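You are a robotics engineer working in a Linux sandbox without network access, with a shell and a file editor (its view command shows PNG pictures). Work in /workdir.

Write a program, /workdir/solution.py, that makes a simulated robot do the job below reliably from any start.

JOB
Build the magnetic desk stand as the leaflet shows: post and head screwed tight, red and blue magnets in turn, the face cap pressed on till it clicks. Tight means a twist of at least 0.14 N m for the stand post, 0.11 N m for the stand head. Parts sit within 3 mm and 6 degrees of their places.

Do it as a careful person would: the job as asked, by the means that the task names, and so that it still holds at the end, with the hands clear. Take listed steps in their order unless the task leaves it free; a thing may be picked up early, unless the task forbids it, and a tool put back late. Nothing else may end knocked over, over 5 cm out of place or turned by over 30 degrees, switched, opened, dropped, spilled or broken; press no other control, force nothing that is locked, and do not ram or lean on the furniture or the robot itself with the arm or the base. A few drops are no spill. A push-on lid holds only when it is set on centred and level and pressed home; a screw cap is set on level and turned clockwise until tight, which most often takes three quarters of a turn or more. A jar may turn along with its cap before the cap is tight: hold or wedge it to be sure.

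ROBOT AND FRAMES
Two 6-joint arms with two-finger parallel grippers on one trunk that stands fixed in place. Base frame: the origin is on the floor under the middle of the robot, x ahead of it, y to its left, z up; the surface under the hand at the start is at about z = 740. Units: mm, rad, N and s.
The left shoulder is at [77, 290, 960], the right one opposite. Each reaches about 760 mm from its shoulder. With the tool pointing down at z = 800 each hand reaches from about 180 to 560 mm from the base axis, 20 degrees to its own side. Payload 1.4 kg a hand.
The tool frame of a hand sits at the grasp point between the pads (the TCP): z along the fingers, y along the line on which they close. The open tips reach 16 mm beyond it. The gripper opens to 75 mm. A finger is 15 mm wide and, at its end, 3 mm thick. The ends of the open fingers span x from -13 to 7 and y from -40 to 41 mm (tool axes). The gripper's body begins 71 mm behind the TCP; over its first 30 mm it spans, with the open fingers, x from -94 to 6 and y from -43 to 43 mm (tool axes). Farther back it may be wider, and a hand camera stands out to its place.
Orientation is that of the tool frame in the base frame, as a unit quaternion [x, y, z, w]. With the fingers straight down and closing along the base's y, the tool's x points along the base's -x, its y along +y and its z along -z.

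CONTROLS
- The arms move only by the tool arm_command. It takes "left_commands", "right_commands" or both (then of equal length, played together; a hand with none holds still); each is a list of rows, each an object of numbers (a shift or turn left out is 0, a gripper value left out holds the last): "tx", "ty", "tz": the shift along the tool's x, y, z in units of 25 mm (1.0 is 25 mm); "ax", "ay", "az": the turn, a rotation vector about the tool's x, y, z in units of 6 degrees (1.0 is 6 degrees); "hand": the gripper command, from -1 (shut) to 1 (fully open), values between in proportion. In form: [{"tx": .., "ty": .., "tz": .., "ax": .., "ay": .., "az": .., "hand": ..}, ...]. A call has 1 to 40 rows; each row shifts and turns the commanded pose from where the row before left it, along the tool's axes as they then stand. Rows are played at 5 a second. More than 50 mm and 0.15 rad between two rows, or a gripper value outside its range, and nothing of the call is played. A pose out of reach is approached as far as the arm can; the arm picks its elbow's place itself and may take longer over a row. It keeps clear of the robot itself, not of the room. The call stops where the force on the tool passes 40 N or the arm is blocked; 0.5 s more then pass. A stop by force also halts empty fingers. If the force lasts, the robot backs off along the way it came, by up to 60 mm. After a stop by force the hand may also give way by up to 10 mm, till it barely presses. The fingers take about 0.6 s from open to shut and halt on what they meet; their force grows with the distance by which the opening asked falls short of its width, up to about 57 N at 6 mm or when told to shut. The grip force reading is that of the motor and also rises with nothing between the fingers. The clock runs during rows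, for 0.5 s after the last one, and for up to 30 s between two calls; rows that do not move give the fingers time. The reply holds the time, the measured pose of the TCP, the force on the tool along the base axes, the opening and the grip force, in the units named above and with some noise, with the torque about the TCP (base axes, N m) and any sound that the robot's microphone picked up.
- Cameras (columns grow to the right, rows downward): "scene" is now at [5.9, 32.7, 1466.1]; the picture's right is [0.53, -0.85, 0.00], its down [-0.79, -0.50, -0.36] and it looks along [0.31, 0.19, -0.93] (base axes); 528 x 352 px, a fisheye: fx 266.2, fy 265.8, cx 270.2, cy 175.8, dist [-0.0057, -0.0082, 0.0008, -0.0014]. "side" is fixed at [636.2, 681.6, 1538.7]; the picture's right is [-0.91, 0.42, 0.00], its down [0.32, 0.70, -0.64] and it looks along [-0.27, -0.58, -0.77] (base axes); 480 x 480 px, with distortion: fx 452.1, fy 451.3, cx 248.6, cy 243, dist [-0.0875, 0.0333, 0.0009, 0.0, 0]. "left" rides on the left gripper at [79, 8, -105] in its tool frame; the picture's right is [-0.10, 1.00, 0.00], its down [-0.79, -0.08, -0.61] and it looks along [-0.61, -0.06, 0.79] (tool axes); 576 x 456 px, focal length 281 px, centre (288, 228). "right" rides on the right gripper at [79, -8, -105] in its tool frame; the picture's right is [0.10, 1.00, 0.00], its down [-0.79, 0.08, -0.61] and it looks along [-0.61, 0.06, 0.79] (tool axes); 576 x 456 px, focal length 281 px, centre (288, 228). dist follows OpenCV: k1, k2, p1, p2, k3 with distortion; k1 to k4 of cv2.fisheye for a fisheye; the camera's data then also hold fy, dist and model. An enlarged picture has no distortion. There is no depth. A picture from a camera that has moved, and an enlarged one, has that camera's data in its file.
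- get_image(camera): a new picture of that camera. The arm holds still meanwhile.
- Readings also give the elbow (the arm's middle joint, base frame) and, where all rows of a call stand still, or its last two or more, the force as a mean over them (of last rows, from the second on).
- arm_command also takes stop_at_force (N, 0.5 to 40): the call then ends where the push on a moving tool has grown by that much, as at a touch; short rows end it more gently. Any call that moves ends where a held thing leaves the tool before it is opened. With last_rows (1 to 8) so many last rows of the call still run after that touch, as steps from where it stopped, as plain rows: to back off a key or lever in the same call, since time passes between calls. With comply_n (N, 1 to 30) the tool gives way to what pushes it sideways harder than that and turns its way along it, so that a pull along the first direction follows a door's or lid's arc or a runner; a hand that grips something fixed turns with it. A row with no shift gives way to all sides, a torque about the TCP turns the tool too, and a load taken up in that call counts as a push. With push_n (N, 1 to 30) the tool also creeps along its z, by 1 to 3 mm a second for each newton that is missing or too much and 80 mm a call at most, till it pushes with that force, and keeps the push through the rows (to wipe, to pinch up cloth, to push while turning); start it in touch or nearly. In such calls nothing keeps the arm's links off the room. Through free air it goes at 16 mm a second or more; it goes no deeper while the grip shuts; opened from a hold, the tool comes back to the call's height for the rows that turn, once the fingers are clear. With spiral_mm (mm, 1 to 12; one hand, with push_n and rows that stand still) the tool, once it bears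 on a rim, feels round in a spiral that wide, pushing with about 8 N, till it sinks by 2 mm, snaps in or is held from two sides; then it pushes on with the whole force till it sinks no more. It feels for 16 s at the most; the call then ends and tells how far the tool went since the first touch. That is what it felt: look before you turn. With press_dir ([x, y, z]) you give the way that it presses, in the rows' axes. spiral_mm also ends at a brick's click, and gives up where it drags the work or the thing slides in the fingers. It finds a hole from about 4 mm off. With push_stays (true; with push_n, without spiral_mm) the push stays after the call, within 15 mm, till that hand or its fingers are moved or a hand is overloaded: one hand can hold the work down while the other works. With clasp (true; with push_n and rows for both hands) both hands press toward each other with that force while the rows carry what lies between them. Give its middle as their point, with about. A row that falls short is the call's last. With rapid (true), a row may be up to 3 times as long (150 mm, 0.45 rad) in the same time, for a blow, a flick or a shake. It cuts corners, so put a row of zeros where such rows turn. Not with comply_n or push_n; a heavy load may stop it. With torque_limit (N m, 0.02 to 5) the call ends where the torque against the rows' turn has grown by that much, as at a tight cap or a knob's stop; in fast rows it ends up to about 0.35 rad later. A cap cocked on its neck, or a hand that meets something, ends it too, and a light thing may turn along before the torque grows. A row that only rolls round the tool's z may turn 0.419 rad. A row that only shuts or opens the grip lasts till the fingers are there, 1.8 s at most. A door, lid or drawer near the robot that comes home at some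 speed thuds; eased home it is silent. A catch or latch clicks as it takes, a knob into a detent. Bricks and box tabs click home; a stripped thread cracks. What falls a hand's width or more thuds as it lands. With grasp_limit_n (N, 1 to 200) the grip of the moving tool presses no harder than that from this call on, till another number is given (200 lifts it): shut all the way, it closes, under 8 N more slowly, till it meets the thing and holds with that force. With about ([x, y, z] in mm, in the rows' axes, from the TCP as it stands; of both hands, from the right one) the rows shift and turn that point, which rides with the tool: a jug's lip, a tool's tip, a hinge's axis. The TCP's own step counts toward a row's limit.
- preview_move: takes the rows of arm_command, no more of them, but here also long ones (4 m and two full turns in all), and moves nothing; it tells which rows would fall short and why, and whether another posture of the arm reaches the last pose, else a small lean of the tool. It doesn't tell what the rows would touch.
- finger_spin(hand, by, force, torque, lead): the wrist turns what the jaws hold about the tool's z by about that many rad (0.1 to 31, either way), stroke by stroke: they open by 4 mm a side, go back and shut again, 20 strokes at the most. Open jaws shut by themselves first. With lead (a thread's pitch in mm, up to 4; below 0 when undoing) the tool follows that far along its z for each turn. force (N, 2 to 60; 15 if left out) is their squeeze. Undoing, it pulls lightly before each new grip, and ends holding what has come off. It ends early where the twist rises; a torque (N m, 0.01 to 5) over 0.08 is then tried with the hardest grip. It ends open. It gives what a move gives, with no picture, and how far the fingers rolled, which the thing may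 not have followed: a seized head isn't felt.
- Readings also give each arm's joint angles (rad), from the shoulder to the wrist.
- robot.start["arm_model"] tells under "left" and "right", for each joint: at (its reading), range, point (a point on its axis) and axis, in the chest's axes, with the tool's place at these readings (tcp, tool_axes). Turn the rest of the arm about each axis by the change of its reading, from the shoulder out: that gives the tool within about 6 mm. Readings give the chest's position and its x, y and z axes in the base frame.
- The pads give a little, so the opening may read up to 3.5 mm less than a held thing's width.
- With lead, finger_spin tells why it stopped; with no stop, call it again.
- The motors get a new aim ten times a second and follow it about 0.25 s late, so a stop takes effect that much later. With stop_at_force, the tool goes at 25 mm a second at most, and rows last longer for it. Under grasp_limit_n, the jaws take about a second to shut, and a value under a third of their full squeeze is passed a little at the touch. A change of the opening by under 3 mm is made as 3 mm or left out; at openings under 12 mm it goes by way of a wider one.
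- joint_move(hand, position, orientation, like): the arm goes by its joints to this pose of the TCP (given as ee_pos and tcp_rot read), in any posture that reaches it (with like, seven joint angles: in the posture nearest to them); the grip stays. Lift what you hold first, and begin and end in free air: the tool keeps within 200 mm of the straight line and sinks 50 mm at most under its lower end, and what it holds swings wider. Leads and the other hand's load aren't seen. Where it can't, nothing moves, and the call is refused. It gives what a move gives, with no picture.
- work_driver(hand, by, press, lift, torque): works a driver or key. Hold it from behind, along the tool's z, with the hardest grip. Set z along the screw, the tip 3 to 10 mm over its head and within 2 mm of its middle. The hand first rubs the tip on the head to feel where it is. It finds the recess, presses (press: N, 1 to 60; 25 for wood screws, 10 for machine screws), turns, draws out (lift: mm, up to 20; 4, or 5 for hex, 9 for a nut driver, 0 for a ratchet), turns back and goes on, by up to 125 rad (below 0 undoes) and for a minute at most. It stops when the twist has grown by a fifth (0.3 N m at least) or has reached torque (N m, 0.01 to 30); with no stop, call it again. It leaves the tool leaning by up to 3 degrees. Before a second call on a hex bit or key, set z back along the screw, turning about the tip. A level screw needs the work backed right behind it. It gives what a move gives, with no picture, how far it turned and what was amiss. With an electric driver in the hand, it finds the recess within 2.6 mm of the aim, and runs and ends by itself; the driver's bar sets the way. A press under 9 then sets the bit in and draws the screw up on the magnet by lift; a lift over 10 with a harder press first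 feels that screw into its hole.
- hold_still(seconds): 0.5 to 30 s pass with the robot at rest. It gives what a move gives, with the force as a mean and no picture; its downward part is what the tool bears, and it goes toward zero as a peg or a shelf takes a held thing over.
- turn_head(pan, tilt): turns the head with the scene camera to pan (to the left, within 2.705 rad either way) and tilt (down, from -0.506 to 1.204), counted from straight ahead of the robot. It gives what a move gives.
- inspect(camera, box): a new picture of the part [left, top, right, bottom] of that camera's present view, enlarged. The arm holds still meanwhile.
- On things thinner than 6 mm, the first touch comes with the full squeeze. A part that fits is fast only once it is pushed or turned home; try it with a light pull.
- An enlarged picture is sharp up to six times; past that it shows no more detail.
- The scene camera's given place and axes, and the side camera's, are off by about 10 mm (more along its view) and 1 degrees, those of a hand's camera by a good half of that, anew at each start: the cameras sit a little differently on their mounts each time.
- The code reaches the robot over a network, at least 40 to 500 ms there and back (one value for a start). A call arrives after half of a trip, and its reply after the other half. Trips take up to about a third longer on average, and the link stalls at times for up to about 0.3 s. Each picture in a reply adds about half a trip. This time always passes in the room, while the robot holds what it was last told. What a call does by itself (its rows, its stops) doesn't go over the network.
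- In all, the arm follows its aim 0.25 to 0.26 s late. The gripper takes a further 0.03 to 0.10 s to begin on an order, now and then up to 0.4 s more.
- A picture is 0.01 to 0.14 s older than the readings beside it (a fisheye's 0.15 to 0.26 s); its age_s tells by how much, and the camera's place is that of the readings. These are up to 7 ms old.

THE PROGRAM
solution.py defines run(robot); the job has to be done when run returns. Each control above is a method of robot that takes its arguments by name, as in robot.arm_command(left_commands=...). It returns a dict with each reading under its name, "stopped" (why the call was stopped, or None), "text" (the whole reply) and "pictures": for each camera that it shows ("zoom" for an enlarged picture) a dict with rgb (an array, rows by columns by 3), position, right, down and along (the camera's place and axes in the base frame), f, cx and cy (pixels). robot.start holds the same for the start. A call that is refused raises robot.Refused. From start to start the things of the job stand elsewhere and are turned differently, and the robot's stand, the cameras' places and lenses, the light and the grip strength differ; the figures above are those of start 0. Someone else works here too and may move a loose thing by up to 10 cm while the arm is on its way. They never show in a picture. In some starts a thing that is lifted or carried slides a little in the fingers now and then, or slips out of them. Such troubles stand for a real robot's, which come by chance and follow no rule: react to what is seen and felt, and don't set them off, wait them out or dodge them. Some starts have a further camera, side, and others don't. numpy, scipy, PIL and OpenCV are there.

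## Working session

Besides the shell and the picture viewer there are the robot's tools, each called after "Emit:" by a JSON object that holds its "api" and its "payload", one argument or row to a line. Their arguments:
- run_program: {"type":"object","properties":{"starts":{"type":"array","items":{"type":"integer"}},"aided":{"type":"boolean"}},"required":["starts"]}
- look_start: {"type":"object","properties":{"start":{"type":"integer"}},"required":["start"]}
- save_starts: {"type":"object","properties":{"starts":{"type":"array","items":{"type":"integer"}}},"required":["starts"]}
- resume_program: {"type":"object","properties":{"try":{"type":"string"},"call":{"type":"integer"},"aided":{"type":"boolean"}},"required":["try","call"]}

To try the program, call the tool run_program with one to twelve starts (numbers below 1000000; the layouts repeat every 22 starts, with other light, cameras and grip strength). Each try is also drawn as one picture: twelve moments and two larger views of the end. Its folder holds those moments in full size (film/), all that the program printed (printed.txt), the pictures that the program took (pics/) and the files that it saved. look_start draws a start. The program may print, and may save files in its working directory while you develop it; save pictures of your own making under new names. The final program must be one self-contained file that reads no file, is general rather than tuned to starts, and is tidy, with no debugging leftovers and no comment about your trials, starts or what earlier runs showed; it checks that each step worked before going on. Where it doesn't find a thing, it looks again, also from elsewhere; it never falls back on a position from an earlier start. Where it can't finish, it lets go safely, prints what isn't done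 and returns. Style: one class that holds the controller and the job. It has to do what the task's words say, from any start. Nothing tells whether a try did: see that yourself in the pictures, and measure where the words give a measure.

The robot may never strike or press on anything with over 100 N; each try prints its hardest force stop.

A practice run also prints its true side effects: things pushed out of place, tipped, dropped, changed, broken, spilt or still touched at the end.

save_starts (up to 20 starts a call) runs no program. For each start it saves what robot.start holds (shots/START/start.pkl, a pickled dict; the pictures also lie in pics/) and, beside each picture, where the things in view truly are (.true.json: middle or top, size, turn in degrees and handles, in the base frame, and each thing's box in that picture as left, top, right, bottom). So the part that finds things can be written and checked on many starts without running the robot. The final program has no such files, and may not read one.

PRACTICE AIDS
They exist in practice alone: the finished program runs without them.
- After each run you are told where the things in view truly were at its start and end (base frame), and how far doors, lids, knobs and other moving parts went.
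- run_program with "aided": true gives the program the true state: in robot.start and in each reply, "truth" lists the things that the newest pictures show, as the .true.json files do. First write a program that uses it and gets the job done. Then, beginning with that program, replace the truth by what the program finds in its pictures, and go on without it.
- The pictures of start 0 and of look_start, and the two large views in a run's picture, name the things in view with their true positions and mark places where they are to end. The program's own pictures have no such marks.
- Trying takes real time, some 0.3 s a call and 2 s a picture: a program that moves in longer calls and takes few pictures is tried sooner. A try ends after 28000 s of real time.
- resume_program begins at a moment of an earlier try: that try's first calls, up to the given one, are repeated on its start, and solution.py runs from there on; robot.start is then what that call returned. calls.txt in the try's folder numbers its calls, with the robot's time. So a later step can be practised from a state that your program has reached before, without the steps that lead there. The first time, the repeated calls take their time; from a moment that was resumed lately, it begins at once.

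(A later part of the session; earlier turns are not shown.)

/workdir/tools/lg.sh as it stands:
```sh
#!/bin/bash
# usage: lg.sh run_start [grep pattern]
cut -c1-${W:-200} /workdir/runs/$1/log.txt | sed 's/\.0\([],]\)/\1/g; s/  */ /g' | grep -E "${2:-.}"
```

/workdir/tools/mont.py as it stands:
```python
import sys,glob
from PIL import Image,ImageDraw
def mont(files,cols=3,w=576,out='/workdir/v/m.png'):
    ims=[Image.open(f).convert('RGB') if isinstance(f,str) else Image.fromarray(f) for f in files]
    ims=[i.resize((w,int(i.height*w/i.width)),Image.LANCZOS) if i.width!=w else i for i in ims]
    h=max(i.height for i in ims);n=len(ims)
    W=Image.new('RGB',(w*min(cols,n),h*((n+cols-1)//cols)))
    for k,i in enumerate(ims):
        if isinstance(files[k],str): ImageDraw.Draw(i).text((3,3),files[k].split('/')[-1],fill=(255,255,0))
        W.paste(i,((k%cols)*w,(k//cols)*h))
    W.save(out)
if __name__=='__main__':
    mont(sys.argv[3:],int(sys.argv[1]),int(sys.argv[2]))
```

```bash
cd /workdir; for s in 100 116 108 96 98 101; do echo == $s; W=150 tools/lg.sh 045_start$s 'TROUBLE|thud|crack|END|trim'; done; W=170 tools/lg.sh 045_start108 'stroke.*p22|strokes'
```

```text
== 100
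 trim 12 None [0.11 0.42 8.72]
 trim 12 None [ 1.38 -0.37 1.82]
END 972
== 116
TROUBLE the stand is not seen v39 stand 0.35
 trim 12 None [1.9 0.02 2.96]
 trim 12 None [ 2.01 -0.73 2.38]
 trim 12 None [ 1.79 -1.07 2.63]
 trim 12 None [-0.67 0.58 0.32]
 trim 12 None [0.33 0.33 1.43]
TROUBLE the hand cannot be lined up v168 cap 0.68
 !call 1191 arm_command stopped in row 10 (left hand): the held thing left the tool; the commanded pose is now the measured one ['heard: thud', 'stop
TROUBLE the arm did not get there: stopped in row 10 (left hand): the held thing left the tool; the commanded pose is now the measured one v181 cap 0.
END 1257
== 108
 trim 12 None [ 0.11 0.8 -0.93]
 trim 12 None [4.11 1.93 4.99]
 trim 12 None [ 1.25 -3.01 9. ]
TROUBLE the stand is not seen v55 post 0.80 stand 0.29
 !call 962 arm_command stopped in row 9 (right hand): the held thing left the tool; the commanded pose is now the measured one ['heard: thud', 'stopp
TROUBLE the arm did not get there: stopped in row 9 (right hand): the held thing left the tool; the commanded pose is now the measured one v160 cap 0.
END 1028
== 96
 trim 12 None [ 0.19 -0.31 -0.6 ]
 trim 12 None [ 0.14 -0.07 1.43]
END 877
== 98
TROUBLE the ballast is not where it was v30 ballast 0.17
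END 954
== 101
 trim 12 None [-0.77 0.06 -0.97]
TROUBLE the blue is not where it was v117 red 0.22
 trim 12 None [-0.89 0.2 -2.33]
TROUBLE the fingers did not close on the blue v134 red 0.46
TROUBLE the blue is not where it was v138 red 0.00
 trim 12 None [ 0.51 -0.55 8.92]
END 999
strokes 2.50 left [ 35. 15.42 -84.58]
strokes 6.00 right [ 30. 81.79 -18.21]
 stroke 6 p22 30 32 /31 Fz 19 cop -23,12 -15,2 b [ 0.2 -0.1] at [525.3 -19.9] left -0.2 # 519
strokes -2.00 left [ 40. 10.72 -79.28]
strokes 1.50 right [ 35. 76.33 -13.67]
 stroke 24 p22 20 15 24 24 25 25 28 31 /28 Fz 23 cop -32,-2 -31,3 -21,5 21,0 b [ 0.2 -0.5] at [529.7 -20.6] left 0.3 # 725
strokes -4.50 left [ 45. 10.84 -79.16]
strokes -1.00 right [ 40. 75.77 -14.23]
```

```bash
cd /workdir && sed -n '136,146p' runs/043_start100/calls.txt | cut -c1-160; cat dev/t9.py
```

```text
136 252.3 s arm_command
137 254.3 s arm_command
138 254.4 s inspect
139 257.1 s arm_command
140 260.1 s arm_command
141 262.0 s arm_command
142 262.1 s inspect
143 263.6 s arm_command
144 265.0 s arm_command
145 267.6 s arm_command
146 270.2 s arm_command
# forced drops, to test the recovery: (rise, tilt in degrees about the closing line, yaw)
DROPS={49:{'post':(20,30,0)},56:{'post':(20,-25,0),'cap':(50,0,0)},59:{'post':(20,30,60),'head':(50,10,0)},34:{'post':(20,30,-50)},
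       44:{'post':(45,0,0),'red':(60,10,0),'ring':(50,20,0)},55:{'post':(20,-25,-60),'ballast':(50,20,0)}}.get(START,{})
_travel=J.travel
def travel(j,h,goal,width=None):
    k=j.held and j.held['kind']
    if k in DROPS:
        rise,tilt,yaw=DROPS.pop(k);T=shifted(j.tool(h),rise*UP)
        T=turned(T,rot_z(yaw*DEG)@rot_exp(-T[:3,1]*tilt*DEG),T[:3,3])
        j.steer(h,np.clip(j.solve(h,T),JOINT_LOW+.05,JOINT_HIGH-.05),pace=15)
        say('DROP',k,(j.tool(h)@j.held['grasp'])[:3,3].round(),'#',j.robot.n)
        j.set_jaws(h,min(GRIPS[k].width+20,75));j.play(h,[j.slack(h)],rest=5);j.set_jaws(h,0)
        raise Trouble('dropped')
    return _travel(j,h,goal,width)
J.travel=travel
```

```bash
cd /workdir && W=170 tools/lg.sh 045_start108 'SITS|STOCK v1 ' | sed 's/stand.*foot \[/foot [/' | cut -c1-70 | tr '\n' ';'; echo; grep -B9 -A12 'not where it was v117' runs/045_start101/log.txt | sed 's/  */ /g' | grep -v watch | cut -c1-150; echo ...; grep -B5 -A14 'did not close on the blue' runs/045_start101/log.txt | sed 's/  */ /g' | cut -c1-150;  d=runs/045_start101/v; python3 tools/mont.py 4 400 runs/045_start108/v/055.jpg runs/045_start116/v/039.jpg $d/117.jpg $d/132.jpg $d/133.jpg $d/134.jpg $d/137.jpg $d/138.jpg
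```

```text
STOCK v1 foot(531,11) cover(516,361)t12 head(477,-122) cap(602,-301) b;SITS True ballast v27 foot [531.77 9.49] 0.52 [];SITS True ballast v33 foot [531.63 9.4 ] 0.52 [];SITS True cover v40 foot [532.91 10.9 ] 1.32 [];SITS True ring v47 foot [530.73 8.44] 0.57 [];SITS True post v68 foot [518.62 -15.81] -4.18 [];SITS True head v92 foot [524.61 -17.18] 1.77 [];SITS True red v117 foot [528.82 -18.3 ] 2.78 [];SITS True red v124 foot [530.89 -20.83] 2.55 [];SITS True red v131 foot [528.42 -24.18] 2.59 [];SITS True blue v138 foot [529.3 -17.14] 2.85 [];SITS True blue v144 foot [530.79 -21.75] 2.97 [];SITS True blue v152 foot [530.01 -17.79] 2.59 [];SITS True red v153 foot [529.35 -17.32] 2.82 [];SITS True red v154 foot [529.38 -17.29] 2.83 [];SITS True red v155 foot [529.39 -17.32] 2.86 [];SITS True blue v156 foot [529.37 -17.31] 2.87 [];SITS True blue v157 foot [529.33 -17.34] 2.87 [];SITS True blue v158 foot [529.36 -17.33] 2.87 [];SITS True red v163 foot [529.14 -17.62] 2.93 [];SITS True red v164 foot [529.14 -17.62] 2.93 [];SITS True red v165 foot [529.13 -17.62] 2.94 [];SITS True blue v166 foot [529.14 -17.63] 2.93 [];SITS True blue v167 foot [529.15 -17.62] 2.93 [];SITS True blue v168 foot [529.16 -17.62] 2.94 [];SITS True cap v175 foot [530.83 -19.63] 2.61 [];
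 see v111 red 0.80 [604.49 -68.24 752.04] tilt 0.11
 see v112 red 0.77 [605.03 -69.98 752.14] tilt 0.12
PICK red right cost 21.15 pitch 45 lean 0 at [604. -67. 752.] calls 8 open 10.60 grasp [ 9.03 0. 21.04] # 701
 release red z 148.7 [-1.9, -1.7, 1.2]
SITS True red v116 stand 0.73 head 0.74 red 0.83 [ 0.23 -0.23 0.1 0.05 0.03 0. ] foot [515.03 91.57] -0.65 []
BUILT 8 red # 719
TROUBLE the blue is not where it was v117 red 0.22
STOCK v119 cap(579,-215) blue(646,23) blue(550,-88) blue(381,-174) # 735
 see v120 red 0.83 [ 381.3 -176. 752.15] tilt 0.07
 see v121 red 0.77 [ 379.57 -177.08 752.19] tilt 0.16
PICK blue left cost 20.98 pitch 25 lean 0 at [ 381. -175. 752.] calls 19 open 10.80 grasp [ 7.15 0. 23.39] # 757
 release blue z 147.3 [-2.6, 2.2, 0.4]
SITS True blue v125 stand 0.78 head 0.83 red 0.79 [-0.1 0.26 0.04 -0.17 -0.37 0.01] foot [515.46 86.98] -1.06 []
BUILT 9 blue # 773
 see v126 red 0.82 [551.58 -89. 751.96] tilt 0.10
 see v127 red 0.81 [551.68 -88.42 751.97] tilt 0.20
...
 release blue z 149.8 [-4.8, 1.3, 0.6]
SITS True blue v132 stand 0.59 head 0.80 red 0.75 [-0.31 0.01 0.24 0.03 -0.07 0.01] foot [515.02 85.46] -1.56 []
BUILT 10 blue # 825
 see v133 red 0.56 [647.69 22. 739.9 ] tilt 0.11
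 see v134 red 0.46 [665.1 30.91 742.62] tilt 7.88
TROUBLE the fingers did not close on the blue v134 red 0.46
 steer miss [ 0.06 -1.93 1.92 -1.96 -0.1 -0.09] at [-0.54 0.97 0.57 0.81 0.61 -0.57] # 846
STOCK v136 cap(579,-215) blue(647,26) # 853
 steer miss [-0.17 1.06 -2.62 1.31 -0.15 -0.18] at [-0.53 0.89 0.64 0.91 0.51 -0.62] # 854
 see v137 red 0.58 [663.67 30.03 740.34] tilt 13.51
 steer miss [ 0.07 0.99 -3.07 1.41 -0.08 -0. ] at [-0.54 1. 0.67 0.79 0.51 -0.62] # 857
TROUBLE the blue is not where it was v138 red 0.00
STOCK v140 cap(579,-215) blue(647,26) # 871
 see v141 red 0.56 [649.52 27.78 739.93] tilt 0.10
 see v142 red 0.48 [648.01 27.03 739.69] tilt 0.09
PICK blue left cost 25.86 pitch 45 lean 0 at [647. 26. 740.] calls 11 open 10.60 grasp [10.78 0. 22.05] # 885
 release blue z 0.1 [-2.3, -0.5, 3.1]
SETDOWN left [456.99 252.39 752. ] # 894
 see v144 red 0.83 red 0.45 [460.41 252.08 751.81] tilt 0.06
 see v145 red 0.82 [459.89 252.33 751.73] tilt 0.02
```

View /workdir/v/m.png

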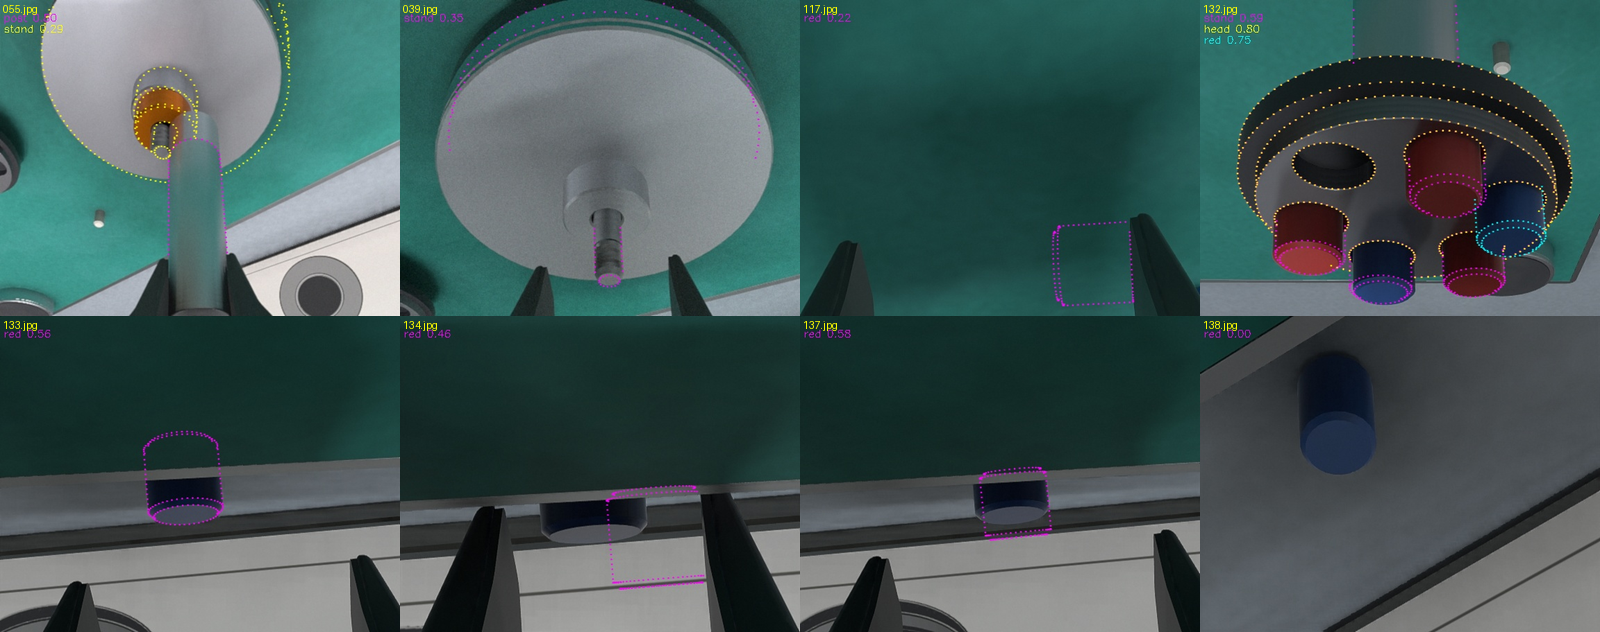

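```bash
cd /workdir && ls && cat build.sh && wc -l src/*.py && cp -r src backup_045 && ls runs | tail -20
```

```text
__pycache__
backup_041
backup_043
build.sh
dev
pics
runs
shots
solution.py
src
start0
tools
v
#!/bin/bash
# usage: build.sh [dev tail file]; without one builds the final program
cd /workdir
if [ -n "$1" ]; then cat src/[0-8]*.py "$@" > solution.py; else cat src/*.py > solution.py; fi
python3 -m py_compile solution.py
    94 src/00_head.py
   335 src/10_geom.py
   151 src/15_parts.py
    95 src/20_arm.py
   126 src/25_find.py
   405 src/30_ctrl.py
   187 src/40_survey.py
   377 src/50_pick.py
   143 src/60_screw.py
   104 src/70_job.py
     4 src/90_run.py
  2021 total
043_start100
043_start102
043_start103
043_start90
043_start93
043_start94
044_start100
044_start101
044_start108
044_start116
044_start95
044_start96
044_start98
044_start99
045_start100
045_start101
045_start108
045_start116
045_start96
045_start98
```

```bash
cd /workdir && cat src/00_head.py src/10_geom.py src/15_parts.py
```

```text
"""Builds the magnetic desk stand with two soft arms, steered by their hand cameras."""
import collections
import contextlib
import functools
import itertools
import math

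import cv2
import numpy as np
from scipy.optimize import least_squares
from scipy.spatial import ConvexHull
from scipy.spatial.transform import Rotation

Trouble = RuntimeError      # a step did not work out

DEG = math.pi / 180
UP = np.array([0.0, 0.0, 1.0])

# The arm (mm, rad). Joints: base, shoulder, elbow, wrist pitch, wrist swing, roll.
SIDE = {"left": 1, "right": -1}
UPPER_ARM, FOREARM, WRIST, TOOL = 264.0, (245.0, 60.0), 73.6, np.array([44.0, 0.0, 166.75])
ROW_UNITS = np.array([25.0] * 3 + [6 * DEG] * 3)
ROW_GRAIN = np.array([0.1] * 3 + [0.01 * DEG] * 3)                  # to which the robot rounds each row
JOINT_LOW = np.array([-2.0, -1.0, 0.45, -1.5, -1.45, -2.03])
JOINT_HIGH = np.array([2.0, 1.9, 2.75, 1.5, 1.45, 2.03])
DEAD_BAND = np.array([0.25, 1.27, 0.97, 0.72, 0.74, 0.78]) * DEG    # how far friction keeps a joint behind its aim
DROOP = np.array([0, 0.27, 0.22, 0, 0, 0]) * DEG                    # how far weight pulls it past its aim
SCATTER = np.array([0.2, 0.4, 0.45, 0.4, 0.2, 0.25]) * DEG          # how much the place where it sticks varies
AIM_DOUBT = np.diag(np.r_[2, 2, 2, np.array([0.3] * 3 + [0.1] * 6) * DEG] ** 2)
KICK = np.array([1.0, 1.9, 2.0, 1.3, 1.1, 1.3]) * DEG               # the shortest pulse of the aim that moves it
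KICK_GAIN = np.array([0.4, 0.8, 0.8, 0.42, 0.32, 0.35])
ALL_JOINTS = np.ones(6, bool)
ELBOW_STILL = np.array([1, 1, 0, 1, 1, 1], bool)
WRIST_JOINTS = np.array([0, 0, 0, 1, 1, 1], bool)
SHOULDER = np.array([0, 1, 0, 0, 0, 0], bool)
LIFTING_JOINTS = np.array([0, 1, 1, 0, 0, 0], bool)
STIFFNESS = np.array([80.0, 80.0, 80.0, 10.0, 10.0, 10.0])        # N m / rad
ARM_SPREAD = np.r_[12, 12, 7, np.array([0.8, 0.8, 2, 3, 3, 4, 3, 4, 0.7, 0.7, 0.7]) * DEG,
                   2.5, 1.5, 2.5, np.array([0.6, 0.6, 0.6]) * DEG]

SIGHTING = (0.8, 0.8, 0.5, 0.15, 0.15, 0.2)                          # what play in the joints adds (mm, degrees)
EDGE_WEIGHT = 0.25        # worth of one edge point, in 1 / px^2

# From where a hand's camera looks at the foot to calibrate its arm: distance, swing, pitch, and how far it searches.
STANCES = ((270, 0, 5, 60), (220, 0, 15, 15), (210, 35, 25, 15), (210, -35, 25, 15), (330, 15, -5, 10),
           (180, 0, 32, 8), (190, -10, 0, 8), (200, -75, 10, 10), (200, 75, 10, 10))

# The bench (mm).
TABLE, MAT = 740.0, 752.0
PALLET = (150.0, 350.0)   # half sizes
REGION = (250, 470, 0)    # half sizes of where parts are looked for, about a point 35 mm behind the pallet's middle
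ELBOW_ROOM = 87.5         # the head's radius, half the gripper's width and a margin
PEGS = ((75, 135, 0), (75, -135, 0))    # of the post and the head
PEG_LEAN = 19 * DEG                     # how far the post can tip over on its peg
STOCK = {"foot": 1, "cover": 1, "head": 1, "cap": 1, "ballast": 2, "post": 1, "ring": 1, "red": 3, "blue": 3}
DECKS = {"foot": (50, 8.2), "cover": (50, 13), "head": (29.5, 23)}   # what can carry a thing: its radius and height

# Colours in Lab: the hues (degrees) between which each lies, and its least chroma.
COLOURS = {"mat": (160, 215, 13), "red": (5, 45, 26), "ring": (48, 95, 30), "blue": (262, 305, 20)}

# The share of a part's edges that shows it for sure from afar, and the least that will do from near by.
CLEAR_SHARE = {"foot": 0.65, "cover": 0.58, "head": 0.65, "cap": 0.62, "ballast": 0.85, "post": 0.55}
LEAST_SHARE = {**dict.fromkeys(STOCK, 0.4), "cover": 0.35, "post": 0.2}     # the post's sides mirror the mat

# How a part is held: its width, the heights over its bottom of the fingertips and of the middle of what they can
# hold, the play on each side, and the squeeze (N).
Grip = collections.namedtuple("Grip", "width height middle play squeeze")
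GRIPS = {"ballast": Grip(54, 6, 7.4, 7, 40), "cover": Grip(25, 15.5, 19, 8, 40), "ring": Grip(24, 3, 5, 7, 30),
         "post": Grip(20, 45, 50, 8, 40), "head": Grip(59, 9, 16.7, 7, 40), "red": Grip(12, 6.5, 6, 5, 25),
         "blue": Grip(12, 6.5, 6, 5, 25), "cap": Grip(59, 4, 7, 7, 25)}

# What is screwed: the fingertips' height on it, its height on its guide when home, and the twist (N m) it needs.
Screw = collections.namedtuple("Screw", "height home twist")
SCREWS = {"post": Screw(45, 44.3, 0.14), "head": Screw(6, 84.3, 0.11)}
CAP_TOP = 16.0          # over the cap's rim
POCKET_HEIGHT = 148.0   # of the head's pockets over the mat, once the stand is screwed together

# The leans (degrees) from which a part that is let go rights itself.
LEANS = {"red": (0, 12, 24), "blue": (0, 12, 24), "ring": (0, 15, 30, 45), "ballast": (0, 15, 30)}
TIPS = np.array([1.5, 0, 14])   # the point between the fingertips, in the tool frame

# A way to move a part from its pose: the hand, the tool's pose on the part, where it is let go and where it then rests.
Way = collections.namedtuple("Way", "cost part pose hand hold goal rest", defaults=[None] * 5)
AWKWARD = 45

# The order of the leaflet: each part's kind, the part that guides it, and the height over that part's bottom at which
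# it comes to rest. Over that rest: where it is clear of all, where it is lined up, where it meets its guide, and
# where it is past the last edge on which it could catch.
Step = collections.namedtuple("Step", "kind guide height clear hover entry inside")
STEPS = ([Step("ballast", "foot", 3.6, 9, 10, 4.4, 2.1)] * 2 +
         [Step("cover", "foot", 9.4, 47, 41, 35, 20), Step("ring", "foot", 34.3, 22, 26, 20, 6.5),
          Step("post", "foot", 50, 6, 11, 5, 2.7), Step("head", "post", 90, 6, 11, 5, 2.7)] +
         [Step("red", "head", 19, 12, 10, 4, 2.6)] * 3 + [Step("blue", "head", 19, 12, 10, 4, 2.6)] * 3 +
         [Step("cap", "head", 21, 10, 14, 2.5, 1.0)])

# ---------------------------------------------------------------- geometry

def unit(v):
    v = np.asarray(v, float)
    return v / (np.linalg.norm(v, axis=-1, keepdims=True) + 1e-12)


def limited(v, most):
    return unit(v) * min(np.linalg.norm(v), most)


def rot_x(a):
    c, s = math.cos(a), math.sin(a)
    return np.array([[1, 0, 0], [0, c, -s], [0, s, c]])


def rot_y(a):
    c, s = math.cos(a), math.sin(a)
    return np.array([[c, 0, s], [0, 1, 0], [-s, 0, c]])


def rot_z(a):
    c, s = math.cos(a), math.sin(a)
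    return np.array([[c, -s, 0], [s, c, 0], [0, 0, 1]])


def rot_exp(w):
    return cv2.Rodrigues(np.asarray(w, float).reshape(3, 1))[0]


def rot_log(R):
    axis = np.array([R[2, 1] - R[1, 2], R[0, 2] - R[2, 0], R[1, 0] - R[0, 1]]) / 2
    sine = math.sqrt(axis @ axis)
    cosine = (R[0, 0] + R[1, 1] + R[2, 2] - 1) / 2
    if cosine < -0.99:
        return Rotation.from_matrix(R).as_rotvec()
    return axis * (math.atan2(sine, cosine) / sine if sine > 1e-12 else 1.0)


def rot_between(a, b):
    """The shortest turn that takes direction a to direction b."""
    a, b = unit(a), unit(b)
    axis = np.cross(a, b)
    return rot_exp(unit(axis) * math.atan2(np.linalg.norm(axis), a @ b))


def frame(p=(0, 0, 0), R=None):
    T = np.eye(4)
    T[:3, 3] = p
    if R is not None:
        T[:3, :3] = R
    return T


def inverse(T):
    return frame(-T[:3, :3].T @ T[:3, 3], T[:3, :3].T)


def apply(T, points):
    return np.asarray(points, float) @ T[:3, :3].T + T[:3, 3]


def nudged(T, xi):
    """T shifted by xi[:3] and turned by xi[3:], both along its own axes."""
    return T @ frame(xi[:3], rot_exp(xi[3:]))


def offset(A, B):
    """The xi with nudged(A, xi) == B."""
    D = inverse(A) @ B
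    return np.r_[D[:3, 3], rot_log(D[:3, :3])]


def shifted(T, d):
    return frame(T[:3, 3] + d, T[:3, :3])


def turned(T, R, about):
    return frame(about + R @ (T[:3, 3] - about), R @ T[:3, :3])


def heading(v):
    return math.atan2(v[1], v[0])


def wrap(a, period=2 * math.pi):
    return (a + period / 2) % period - period / 2


def tilt_of(T):
    return math.acos(min(1.0, max(-1.0, T[2, 2])))


# ---------------------------------------------------------------- shapes and their edges

def prism(r, z0, z1, x=0.0, y=0.0):
    """An upright cylinder as half-spaces n.p <= d."""
    a = np.arange(24) * math.pi / 12
    n = np.c_[np.cos(a), np.sin(a), 0 * a]
    return np.r_[np.c_[n, 0.985 * r - 0.1 + n @ (x, y, 0)], [[0, 0, 1, z1 - 0.1], [0, 0, -1, -z0 - 0.1]]]


def hull(points):
    planes = np.unique(ConvexHull(points).equations.round(6), axis=0)
    return planes * (1, 1, 1, -1)


def corners(lo, hi):
    return np.array(list(itertools.product(*zip(lo, hi))), float)


def rectangle(a, b, z, x=0.0):
    c = [(x - a, -b, z), (x + a, -b, z), (x + a, b, z), (x - a, b, z)]
    return [(c[i], c[(i + 1) % 4]) for i in range(4)]


def placed(solids, T):
    out = []
    for s in solids:
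        n = s[:, :3] @ T[:3, :3].T
        out.append(np.c_[n, s[:, 3] + n @ T[:3, 3]])
    return out


def joined(pieces):
    """One shape of several, each given with its pose."""
    return dict(pieces=pieces, exact=True, solids=[s for piece, T in pieces for s in placed(piece["solids"], T)])


def hidden(points, eye, solids):
    """Which points have one of the convex solids between them and the eye."""
    out = np.zeros(len(points), bool)
    for s in solids:
        room = s[:, 3] - points @ s[:, :3].T
        rate = (eye - points) @ s[:, :3].T
        t = room / np.where(np.abs(rate) < 1e-9, 1e-9, rate)
        enter = np.maximum(np.where(rate < 0, t, -np.inf).max(1), 0)
        leave = np.minimum(np.where(rate >= 0, t, np.inf).min(1), 1)
        out |= leave > enter
    return out


def outline(shape, eye, step):
    """Points and tangents of a shape's edges as seen from eye (all in the shape's axes)."""
    points, tangents = [], []
    for piece, T in shape.get("pieces", ()):
        own_points, own_tangents = outline(piece, apply(inverse(T), eye), step)
        points.append(apply(T, own_points))
        tangents.append(own_tangents @ T[:3, :3].T)
    for x, y, z, r, half in shape.get("circles", ()):
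        n = int(np.clip(2 * math.pi * r / step, 16, 120))
        a = heading(eye) + (np.arange(n) + 0.5) * 2 * math.pi / n
        a = a[half * (np.cos(a - heading(eye)) - r / math.hypot(eye[0], eye[1], 1)) >= 0]
        points.append(np.c_[x + r * np.cos(a), y + r * np.sin(a), z + 0 * a])
        tangents.append(np.c_[-np.sin(a), np.cos(a), 0 * a])
    lines = list(shape.get("lines", ()))
    for r, z0, z1 in shape.get("walls", ()):
        far = math.hypot(eye[0], eye[1])
        if far > 1.2 * r:
            for side in (-1, 1):
                a = heading(eye) + side * math.acos(r / far)
                lines.append(((r * math.cos(a), r * math.sin(a), z0), (r * math.cos(a), r * math.sin(a), z1)))
    for a, b in lines:
        a, b = np.array(a, float), np.array(b, float)
        n = int(np.clip(np.linalg.norm(b - a) / step, 2, 40))
        points.append(a + np.outer((np.arange(n) + 0.5) / n, b - a))
        tangents.append(np.tile(unit(b - a), (n, 1)))
    return np.vstack(points), np.vstack(tangents)


def project(view, points):
    q = (np.asarray(points, float) - view["pose"][:3, 3]) @ view["pose"][:3, :3]
    return q[..., :2] / np.maximum(q[..., 2:], 1e-3) * view["f"] + view["centre"]


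def sight(view, pixels):
    """Unit rays through pixels, in the base frame."""
    d = (np.asarray(pixels, float) - view["centre"]) / view["f"]
    return unit(np.concatenate([d, np.ones(d.shape[:-1] + (1,))], -1) @ view["pose"][:3, :3].T)


def on_level(view, pixels, z):
    eye, d = view["pose"][:3, 3], sight(view, pixels)
    return eye + d * ((z - eye[2]) / np.minimum(d[..., 2:], -1e-3))


def make_view(picture, pose):
    lab = cv2.cvtColor(picture["rgb"].astype(np.float32) / 255, cv2.COLOR_RGB2Lab)
    lab = cv2.GaussianBlur(lab, (0, 0), 0.9)
    grain = float(np.median(np.linalg.norm(lab[:, 2:] - lab[:, :-2], axis=2))) / 2
    return {"rgb": picture["rgb"], "lab": lab, "grain": max(grain, 0.12), "pose": pose, "f": picture["f"],
            "centre": np.array([picture["cx"], picture["cy"]]) - 0.5, "screens": []}


def seen_edges(view, shape, T, spacing=5.0):
    """The edge points of a shape at pose T that the view should show, with their normals in the picture."""
    eye = view["pose"][:3, 3]
    own_eye = apply(inverse(T), eye)
    points, tangents = outline(shape, own_eye, spacing * np.linalg.norm(own_eye) / view["f"])
    world = apply(T, points)
    px = project(view, world)
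    along = project(view, apply(T, points + 0.1 * tangents)) - px
    height, width = view["lab"].shape[:2]
    keep = (px > 4).all(1) & (px < (width - 5, height - 5)).all(1)
    keep &= ~hidden(points, own_eye, shape.get("solids", ())) & ~hidden(world, eye, view["screens"])
    along = unit(along[keep])
    return points[keep], px[keep], np.c_[-along[:, 1], along[:, 0]]


def probe_edges(view, px, normals, reach):
    """For each point, the step along its normal to the likeliest edge, and how clear that edge is (0 to 1)."""
    s = np.arange(-math.ceil(reach) - 2, math.ceil(reach) + 3, dtype=np.float32)
    along = np.c_[normals[:, 1], -normals[:, 0]]
    profile = 0
    for side in (-1.5, 0, 1.5):
        grid = ((px + side * along)[:, None] + normals[:, None] * s[:, None]).astype(np.float32)
        profile = profile + cv2.remap(view["lab"], grid, None, cv2.INTER_LINEAR, borderMode=cv2.BORDER_REPLICATE)
    slope = np.linalg.norm(profile[:, 2:] - profile[:, :-2], axis=2) / 6
    before, mid, after = slope[:, :-2], slope[:, 1:-1], slope[:, 2:]
    peak = (mid >= before) & (mid > after)
    at = s[2:-2] + 0.5 * (before - after) / np.minimum(before - 2 * mid + after, -1e-6) * peak
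    clear = peak * mid ** 2 / (mid ** 2 + (4 * view["grain"]) ** 2)
    best = np.argmax(clear * mid ** 0.3 * np.exp(-(at / reach) ** 2), axis=1)
    rows = np.arange(len(px))
    return at[rows, best], clear[rows, best]


def edge_rates(view, T, points, normals):
    """Where a shape's points show, and how far they move along their normals as the shape is nudged."""
    C = inverse(view["pose"]) @ T
    q = apply(C, points)
    flat = q[:, :2] / q[:, 2:]
    push = np.c_[normals, -(normals * flat).sum(1)] * view["f"] / q[:, 2:] @ C[:3, :3]
    return flat * view["f"] + view["centre"], np.c_[push, np.cross(points, push)]


def fit_shape(view, shape, T, prior, reaches=(10, 6, 4, 2.5, 2)):
    """Pull a shape's edges onto the picture's edges.

    prior is (pose, information) about the shape's own axes. Returns the pose, the information that the picture
    alone gives, and the share of the edges that were found. Rounded edges make a part look a little larger or
    smaller, and so nearer or farther, than it is; the fit allows for that."""
    depth = np.r_[(T[:3, 3] - view["pose"][:3, 3]) @ T[:3, :3], 0, 0, 0] * (0.003 if shape.get("exact") else 0.01)
    loose = loosened(prior[1], np.outer(depth, depth))
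    for reach in reaches:
        points, px, normals = seen_edges(view, shape, T)
        if len(points) < 12:
            return T, np.zeros((6, 6)), 0.0
        step, clear = probe_edges(view, px, normals, reach)
        goal = px + normals * step[:, None]
        for _ in range(3):
            px, J = edge_rates(view, T, points, normals)
            miss = ((goal - px) * normals).sum(1)
            weight = clear / (1 + (miss / (0.3 * reach)) ** 2) ** 2 * EDGE_WEIGHT
            info = J.T @ (J * weight[:, None])
            T = nudged(T, np.linalg.solve(info + loose, J.T @ (weight * miss) + loose @ offset(T, prior[0])))
    share = float(np.sum(clear * np.exp(-(miss / 1.5) ** 2))) / max(len(miss), 24)
    return nudged(T, depth * (depth @ loose @ offset(T, prior[0]))), loosened(info, np.outer(depth, depth)), share


def loosened(info, variance):
    return np.linalg.inv(np.linalg.inv(info + spread(*[300] * 6)) + variance)


def grown(image, radius):
    return cv2.dilate(image, cv2.getStructuringElement(cv2.MORPH_ELLIPSE, (2 * int(radius) + 1,) * 2))


def edge_maps(view, slack):
    """For 12 directions, how clear an edge across that direction lies within slack pixels."""
    if "edges" not in view:
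        gx, gy = (cv2.Sobel(view["lab"], cv2.CV_32F, i, 1 - i, scale=1 / 8) for i in (1, 0))
        xx, xy, yy = (gx * gx).sum(2), (gx * gy).sum(2), (gy * gy).sum(2)
        view["edges"] = []
        for a in np.arange(12) * math.pi / 12:
            c, s = math.cos(a), math.sin(a)
            across = np.maximum(c * c * xx + 2 * c * s * xy + s * s * yy, 0)
            power = np.maximum(np.sqrt(across) - 2 * np.sqrt(np.maximum(xx + yy - across, 0)), 0)
            power = cv2.GaussianBlur(power, (0, 0), 1.0) ** 2
            view["edges"].append(power / (power + (3 * view["grain"]) ** 2))
    if view.get("slack") != slack:
        view["slack"] = slack
        view["maps"] = np.stack([cv2.GaussianBlur(grown(m, slack), (0, 0), 0.5 * slack) for m in view["edges"]])
    return view["maps"]


def best_shifts(view, maps, shape, poses, shifts, apart, count):
    """Try each pose at each shift; returns for each pose the best few (score, pose, shift), apart pixels apart."""
    height, width = maps.shape[1:]
    found = []
    for T in poses:
        points, _, normals = seen_edges(view, shape, T, spacing=9.0)
        if len(points) < 8:
            continue
        pick = np.linspace(0, len(points) - 1, min(len(points), 70)).astype(int)
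        bins = np.round(np.arctan2(normals[pick, 1], normals[pick, 0]) * 12 / math.pi).astype(int) % 12
        px = np.round(project(view, apply(T, points[pick]) + shifts[:, None])).astype(int)
        score = maps[bins, px[..., 1].clip(0, height - 1), px[..., 0].clip(0, width - 1)].mean(1)
        middle = px.mean(1)
        for _ in range(count):
            i = int(np.argmax(score))
            found.append((score[i], T, shifts[i]))
            score[np.linalg.norm(middle - middle[i], axis=1) < apart] = -1
    return found


def scan_shape(view, shape, poses, shifts, slack, count):
    """The best few (pose, shift) of all poses at all shifts."""
    found = best_shifts(view, edge_maps(view, slack), shape, poses, shifts, 3 * slack, count)
    return [(T, shift) for _, T, shift in sorted(found, key=lambda f: -f[0])[:count]]


def find_shape(view, shape, poses, doubt, info, deep=0, slack=None, rate=lambda fit: fit):
    """Search for a shape within doubt mm of some poses, across the line of sight, and fit it with info as prior."""
    to_it = poses[0][:3, 3] - view["pose"][:3, 3]
    pixel = np.linalg.norm(to_it) / view["f"]
    slack = slack or int(np.clip(doubt / pixel / 20, 3, 7))
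    shifts = lattice((doubt, doubt, deep), (slack * pixel, slack * pixel, max(deep / 2, 1))) @ rot_between(UP, -to_it).T
    guesses = [(poses[0], np.zeros(3))] + scan_shape(view, shape, poses, shifts, slack, 4)
    reaches = (3 * slack, 2 * slack, min(5, 2 * slack), min(3.5, 2 * slack), 2.5, 2)
    return max((rate(fit_shape(view, shape, shifted(T, shift), (T, info), reaches)) for T, shift in guesses),
               key=lambda fit: fit[2] * len(seen_edges(view, shape, fit[0])[0]) ** 0.5)


def spread(*sigmas):
    """An information matrix from six spreads: three in mm, three in degrees."""
    return np.diag(np.r_[sigmas[:3], np.radians(sigmas[3:])] ** -2.0)


def lattice(half, step):
    """Shifts on a grid of the given half-widths and steps along x, y and z."""
    axes = [np.arange(-int(h / s), int(h / s) + 1) * s for h, s in zip(half, np.broadcast_to(step, 3))]
    return np.stack(np.meshgrid(*axes), -1).reshape(-1, 3)


# ---------------------------------------------------------------- the parts and the gripper

def turned_shape(rims, walls, body, near=(), far=(), holes=(), lines=(), exact=False):
    """A round part: its rims (z, r), some of which show only on the near or the far side, the walls whose
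    sides show (r, z0, z1), its bulk (r, z0, z1) and its holes (x, y, z, r)."""
    circles = [(0, 0, z, r, half) for half, group in ((0, rims), (1, near), (-1, far)) for z, r in group]
    return dict(circles=circles + [(*hole, 0) for hole in holes], walls=walls, lines=lines, exact=exact,
                solids=[prism(*b) for b in body])


POCKETS = [(18.12 * math.cos(a), 18.12 * math.sin(a)) for a in np.arange(6) * math.pi / 3]
SEATS = {"ballast": [(23, 0), (-23, 0)], "red": POCKETS[::2], "blue": POCKETS[1::2]}
MAGNET = turned_shape([(12, 5.2), (11.15, 6), (0.75, 6), (0, 5.2)], [(6, 1, 11)], [(6, 0.9, 11), (5, 0, 12)])
SHAPES = {
    "foot": turned_shape([(8.2, 50), (0, 50), (18.2, 8.9), (8.2, 8.9), (54.3, 3)], [(4, 18, 52), (8.9, 8, 18)],
                         [(50, 0, 8), (8.9, 8, 18), (4, 18, 52.5)],
                         lines=rectangle(10.75, 27.75, 8.2, 23) + rectangle(10.75, 27.75, 8.2, -23), exact=True),
    "ballast": dict(lines=rectangle(9.5, 26.7, 14.9) + rectangle(9.8, 26.8, 0.4),
                    solids=[hull(corners((-9.7, -26.7, 0), (9.7, 26.7, 14.3)))]),
    "cover": turned_shape([(0, 50), (24.6, 12.5), (13, 12.5), (24.6, 5.1)], [(12.5, 13, 24)],
                          [(50, 0.2, 10), (48.8, 9, 12.6), (12.3, 12, 24.3)], near=[(13, 48.8)], far=[(12.65, 49.45)]),
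    "ring": turned_shape([(10, 11.33), (9.33, 12), (0.67, 12), (9.33, 4.57)], [(12, 1, 9)], [(12, 0.7, 9.3)]),
    "post": turned_shape([(84.3, 9.8), (0, 10), (94.6, 3)], [(10, 0, 83), (4, 85, 92)],
                         [(10, 0.2, 83.8), (3.9, 83, 93.3)]),
    "head": turned_shape([(23, 26.5), (19.05, 29.5), (19.05, 26.5), (14.45, 29.5), (0, 10)], [],
                         [(26.5, 19.3, 22.9), (29.5, 14.7, 18.8), (10, 0, 15)],
                         holes=[(x, y, 23, 6.48) for x, y in POCKETS], exact=True),
    "red": MAGNET,
    "blue": MAGNET,
    "cap": turned_shape([(0, 29.5)], [(29.5, 0, 13)], [(29.5, 0.2, 13), (26.5, 0, 15.7)],
                        near=[(12, 29.5), (14.9, 26.8)], far=[(16, 26.8), (14.7, 29.4)]),
}
POST_ENDS = {**SHAPES["post"], "walls": SHAPES["post"]["walls"][1:]}
BERTH = prism(34, 10, 36)       # kept free around the head, since a touch up there tips the stand
MAT_SHAPE = dict(lines=rectangle(PALLET[0] - 4, PALLET[1] - 4, 0), exact=True)
RIMS = [corners((s * (PALLET[0] - 6), -PALLET[1], -12), (s * (PALLET[0] + 2), PALLET[1], 0)) for s in (-1, 1)]
RIMS += [corners((-PALLET[0], s * (PALLET[1] - 6), -12), (PALLET[0], s * (PALLET[1] + 2), 0)) for s in (-1, 1)]
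PALLET_SOLIDS = [hull(corners((-PALLET[0], -PALLET[1], -12), (*PALLET, 0)))] + [prism(4, 0, 11, *p[:2]) for p in PEGS]
TABLE_EDGE = corners((-216, -500, -14), (-202, 500, -12))
TABLE_BULK = corners((-210, -900, -300), (700, 900, -12))
LEAFLET = dict(lines=[((0, -210, 3), (0, 210, 3))] + [((0, y, 3), (45, y, 65)) for y in (-210, 210)])
LEAFLET_BULK = np.array([(x, y, z) for y in (-215, 215) for x, z in ((-4, 0), (-4, 5), (185, 270), (250, 0))], float)


def finger_point(width, side, x, z, depth=1.0):
    """A point of a finger in the tool frame; depth runs from its pad (0) to its back (1)."""
    thickness = 2.9 + 0.178 * (16 - z) + 0.25 * min(max(-14 - z, 0), 35)
    return x, side * (width / 2 + depth * thickness), z


def finger_back(z):
    return -4 - 0.886 * (16 - z)


def finger_shape(width):
    """The edges of both fingertips that the hand's camera sees against the mat."""
    lines = []
    for side in (-1, 1):
        ends = (((7, 15.3, 1), (7, -12, 1)), ((7, 16.25, 0.27), (7, 16.25, 0.9)), ((7, 16, 0), (-4, 16, 0)),
                ((-4, 16, 0), (finger_back(0), 0, 0)))
        lines += [[finger_point(width, side, *end) for end in pair] for pair in ends]
    return dict(lines=lines, exact=True)


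def finger_solids(width):
    return [hull([finger_point(width - 0.6, side, x, z, depth) for z in zs for x in (7.3, finger_back(z) - 0.3)
                  for depth in (0, 1.2)]) for side in (-1, 1) for zs in ((16.5, -14), (-14, -71))]


@functools.lru_cache(maxsize=None)
def gripper_balls(width):
    """Balls (x, y, z, r) in the tool frame that cover the fingers, the gripper's body and its camera."""
    balls = []
    for z, step, r in [(z, 3, 0) for z in (16, 13, 10, 7, 4)] + [(z, 7, 1) for z in (0, -6, -12, -20)] + \
                      [(z, 14, 4) for z in (-32, -45, -58)]:
        for x in np.linspace(7, finger_back(z), int((7 - finger_back(z)) / step) + 2):
            balls += [(*finger_point(width, side, x, z, depth), r) for side in (-1, 1) for depth in (0, 1)]
    balls += [(*p, 12) for p in lattice((45, 36, 18), 18 - 1e-6) + (-42, 0, -99)]
    balls += [(-97, y, -72, 12) for y in (-30, -10, 10, 30)]
    stalk = (84, -110, 24), (55, -116, 16), (28, -120, 16), (0, -124, 16)
    balls += [(x, y, z, r) for x, z, r in stalk for y in (-8, 8)]
    balls += [(-TOOL[0], 0, z, 33) for z in (-120, -145, -170, -195)]
    return np.array(balls)


@functools.lru_cache(maxsize=None)
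def part_balls(kind):
    points, _ = outline(SHAPES[kind], np.array([500.0, 0, 0]), 8)
    return np.c_[points, np.zeros(len(points))]


def moved_balls(T, balls):
    return np.c_[apply(T, balls[:, :3]), balls[:, 3]]


def gaps(balls, solids):
    """The least room between some balls and each of some convex solids; above 30 mm it is only an estimate."""
    points = np.ascontiguousarray(balls[:, :3].T)
    low, high = (balls[:, :3] - balls[:, 3:]).min(0), (balls[:, :3] + balls[:, 3:]).max(0)
    rough = [(s[:, :3] @ (low + high) / 2 - np.abs(s[:, :3]) @ (high - low) / 2 - s[:, 3]).max() for s in solids]
    return np.array([far if far > 30 else ((s[:, :3] @ points - s[:, 3:]).max(0) - balls[:, 3]).min()
                     for s, far in zip(solids, rough)])


def clearance(balls, solids):
    return gaps(balls, solids).min(initial=1e3)


def part_points(kind, T):
    return apply(T, part_balls(kind)[:, :3])


def span_of(kind):
    return part_balls(kind)[:, :2].max()


def grip_pose(kind, yaw, pitch, height=None):
    """Where the tool holds a part, in the part's axes."""
    R, height = tool_axes(yaw, pitch), GRIPS[kind].height if height is None else height
    lowest = min((R @ (x, 0, 16))[2] for x in (-4, 7))
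    x, y, _ = R @ (1.5 + 3.5 * pitch, 0, 16)
    ahead = (GRIPS[kind].middle - height - 2) * math.tan(pitch - 20 * DEG) if kind == "head" else 0
    return frame(rot_z(yaw) @ (ahead, 0, height - lowest) - (x, y, 0), R)


def gape(kind, pose):
    """How wide the fingers open to come straight down around a part; a leaning post needs more."""
    return 72 if kind == "post" and 7 * DEG < tilt_of(pose) < 60 * DEG else GRIPS[kind].width + 2 * GRIPS[kind].play


def tipped(kind, pose, yaw, lean):
    """A part standing at pose, tipped over its lower edge about the line on which a grip at yaw closes."""
    edge = rot_z(yaw) @ (np.sign(lean) * part_balls(kind)[:, 0].max(), 0, 0)
    return pose @ turned(np.eye(4), rot_z(yaw) @ rot_y(lean) @ rot_z(-yaw), edge)


def namings(kind, pose):
    """A part that looks the same upside down has two poses. Returns those that are not head down."""
    poses = [pose]
    if kind in ("ballast", "ring", "red", "blue"):
        poses.append(turned(pose, rot_exp(pose[:3, 1] * math.pi), middle_of(kind, pose)))
    return [T for T in poses if T[2, 2] > -0.5]


def like(kind, pose, old):
    """Of the poses that describe the same lie of a part, the one nearest to old."""
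    pose = max(namings(kind, pose) or [pose], key=lambda T: T[:3, 2] @ old[:3, 2])
    period = {"ballast": math.pi, "head": math.pi / 3}.get(kind, 1e-6)
    turn = heading((pose[:3, :3].T @ rot_between(old[:3, 2], pose[:3, 2]) @ old[:3, :3])[:, 0])
    return pose @ frame(R=rot_z(turn - wrap(turn, period)))
```

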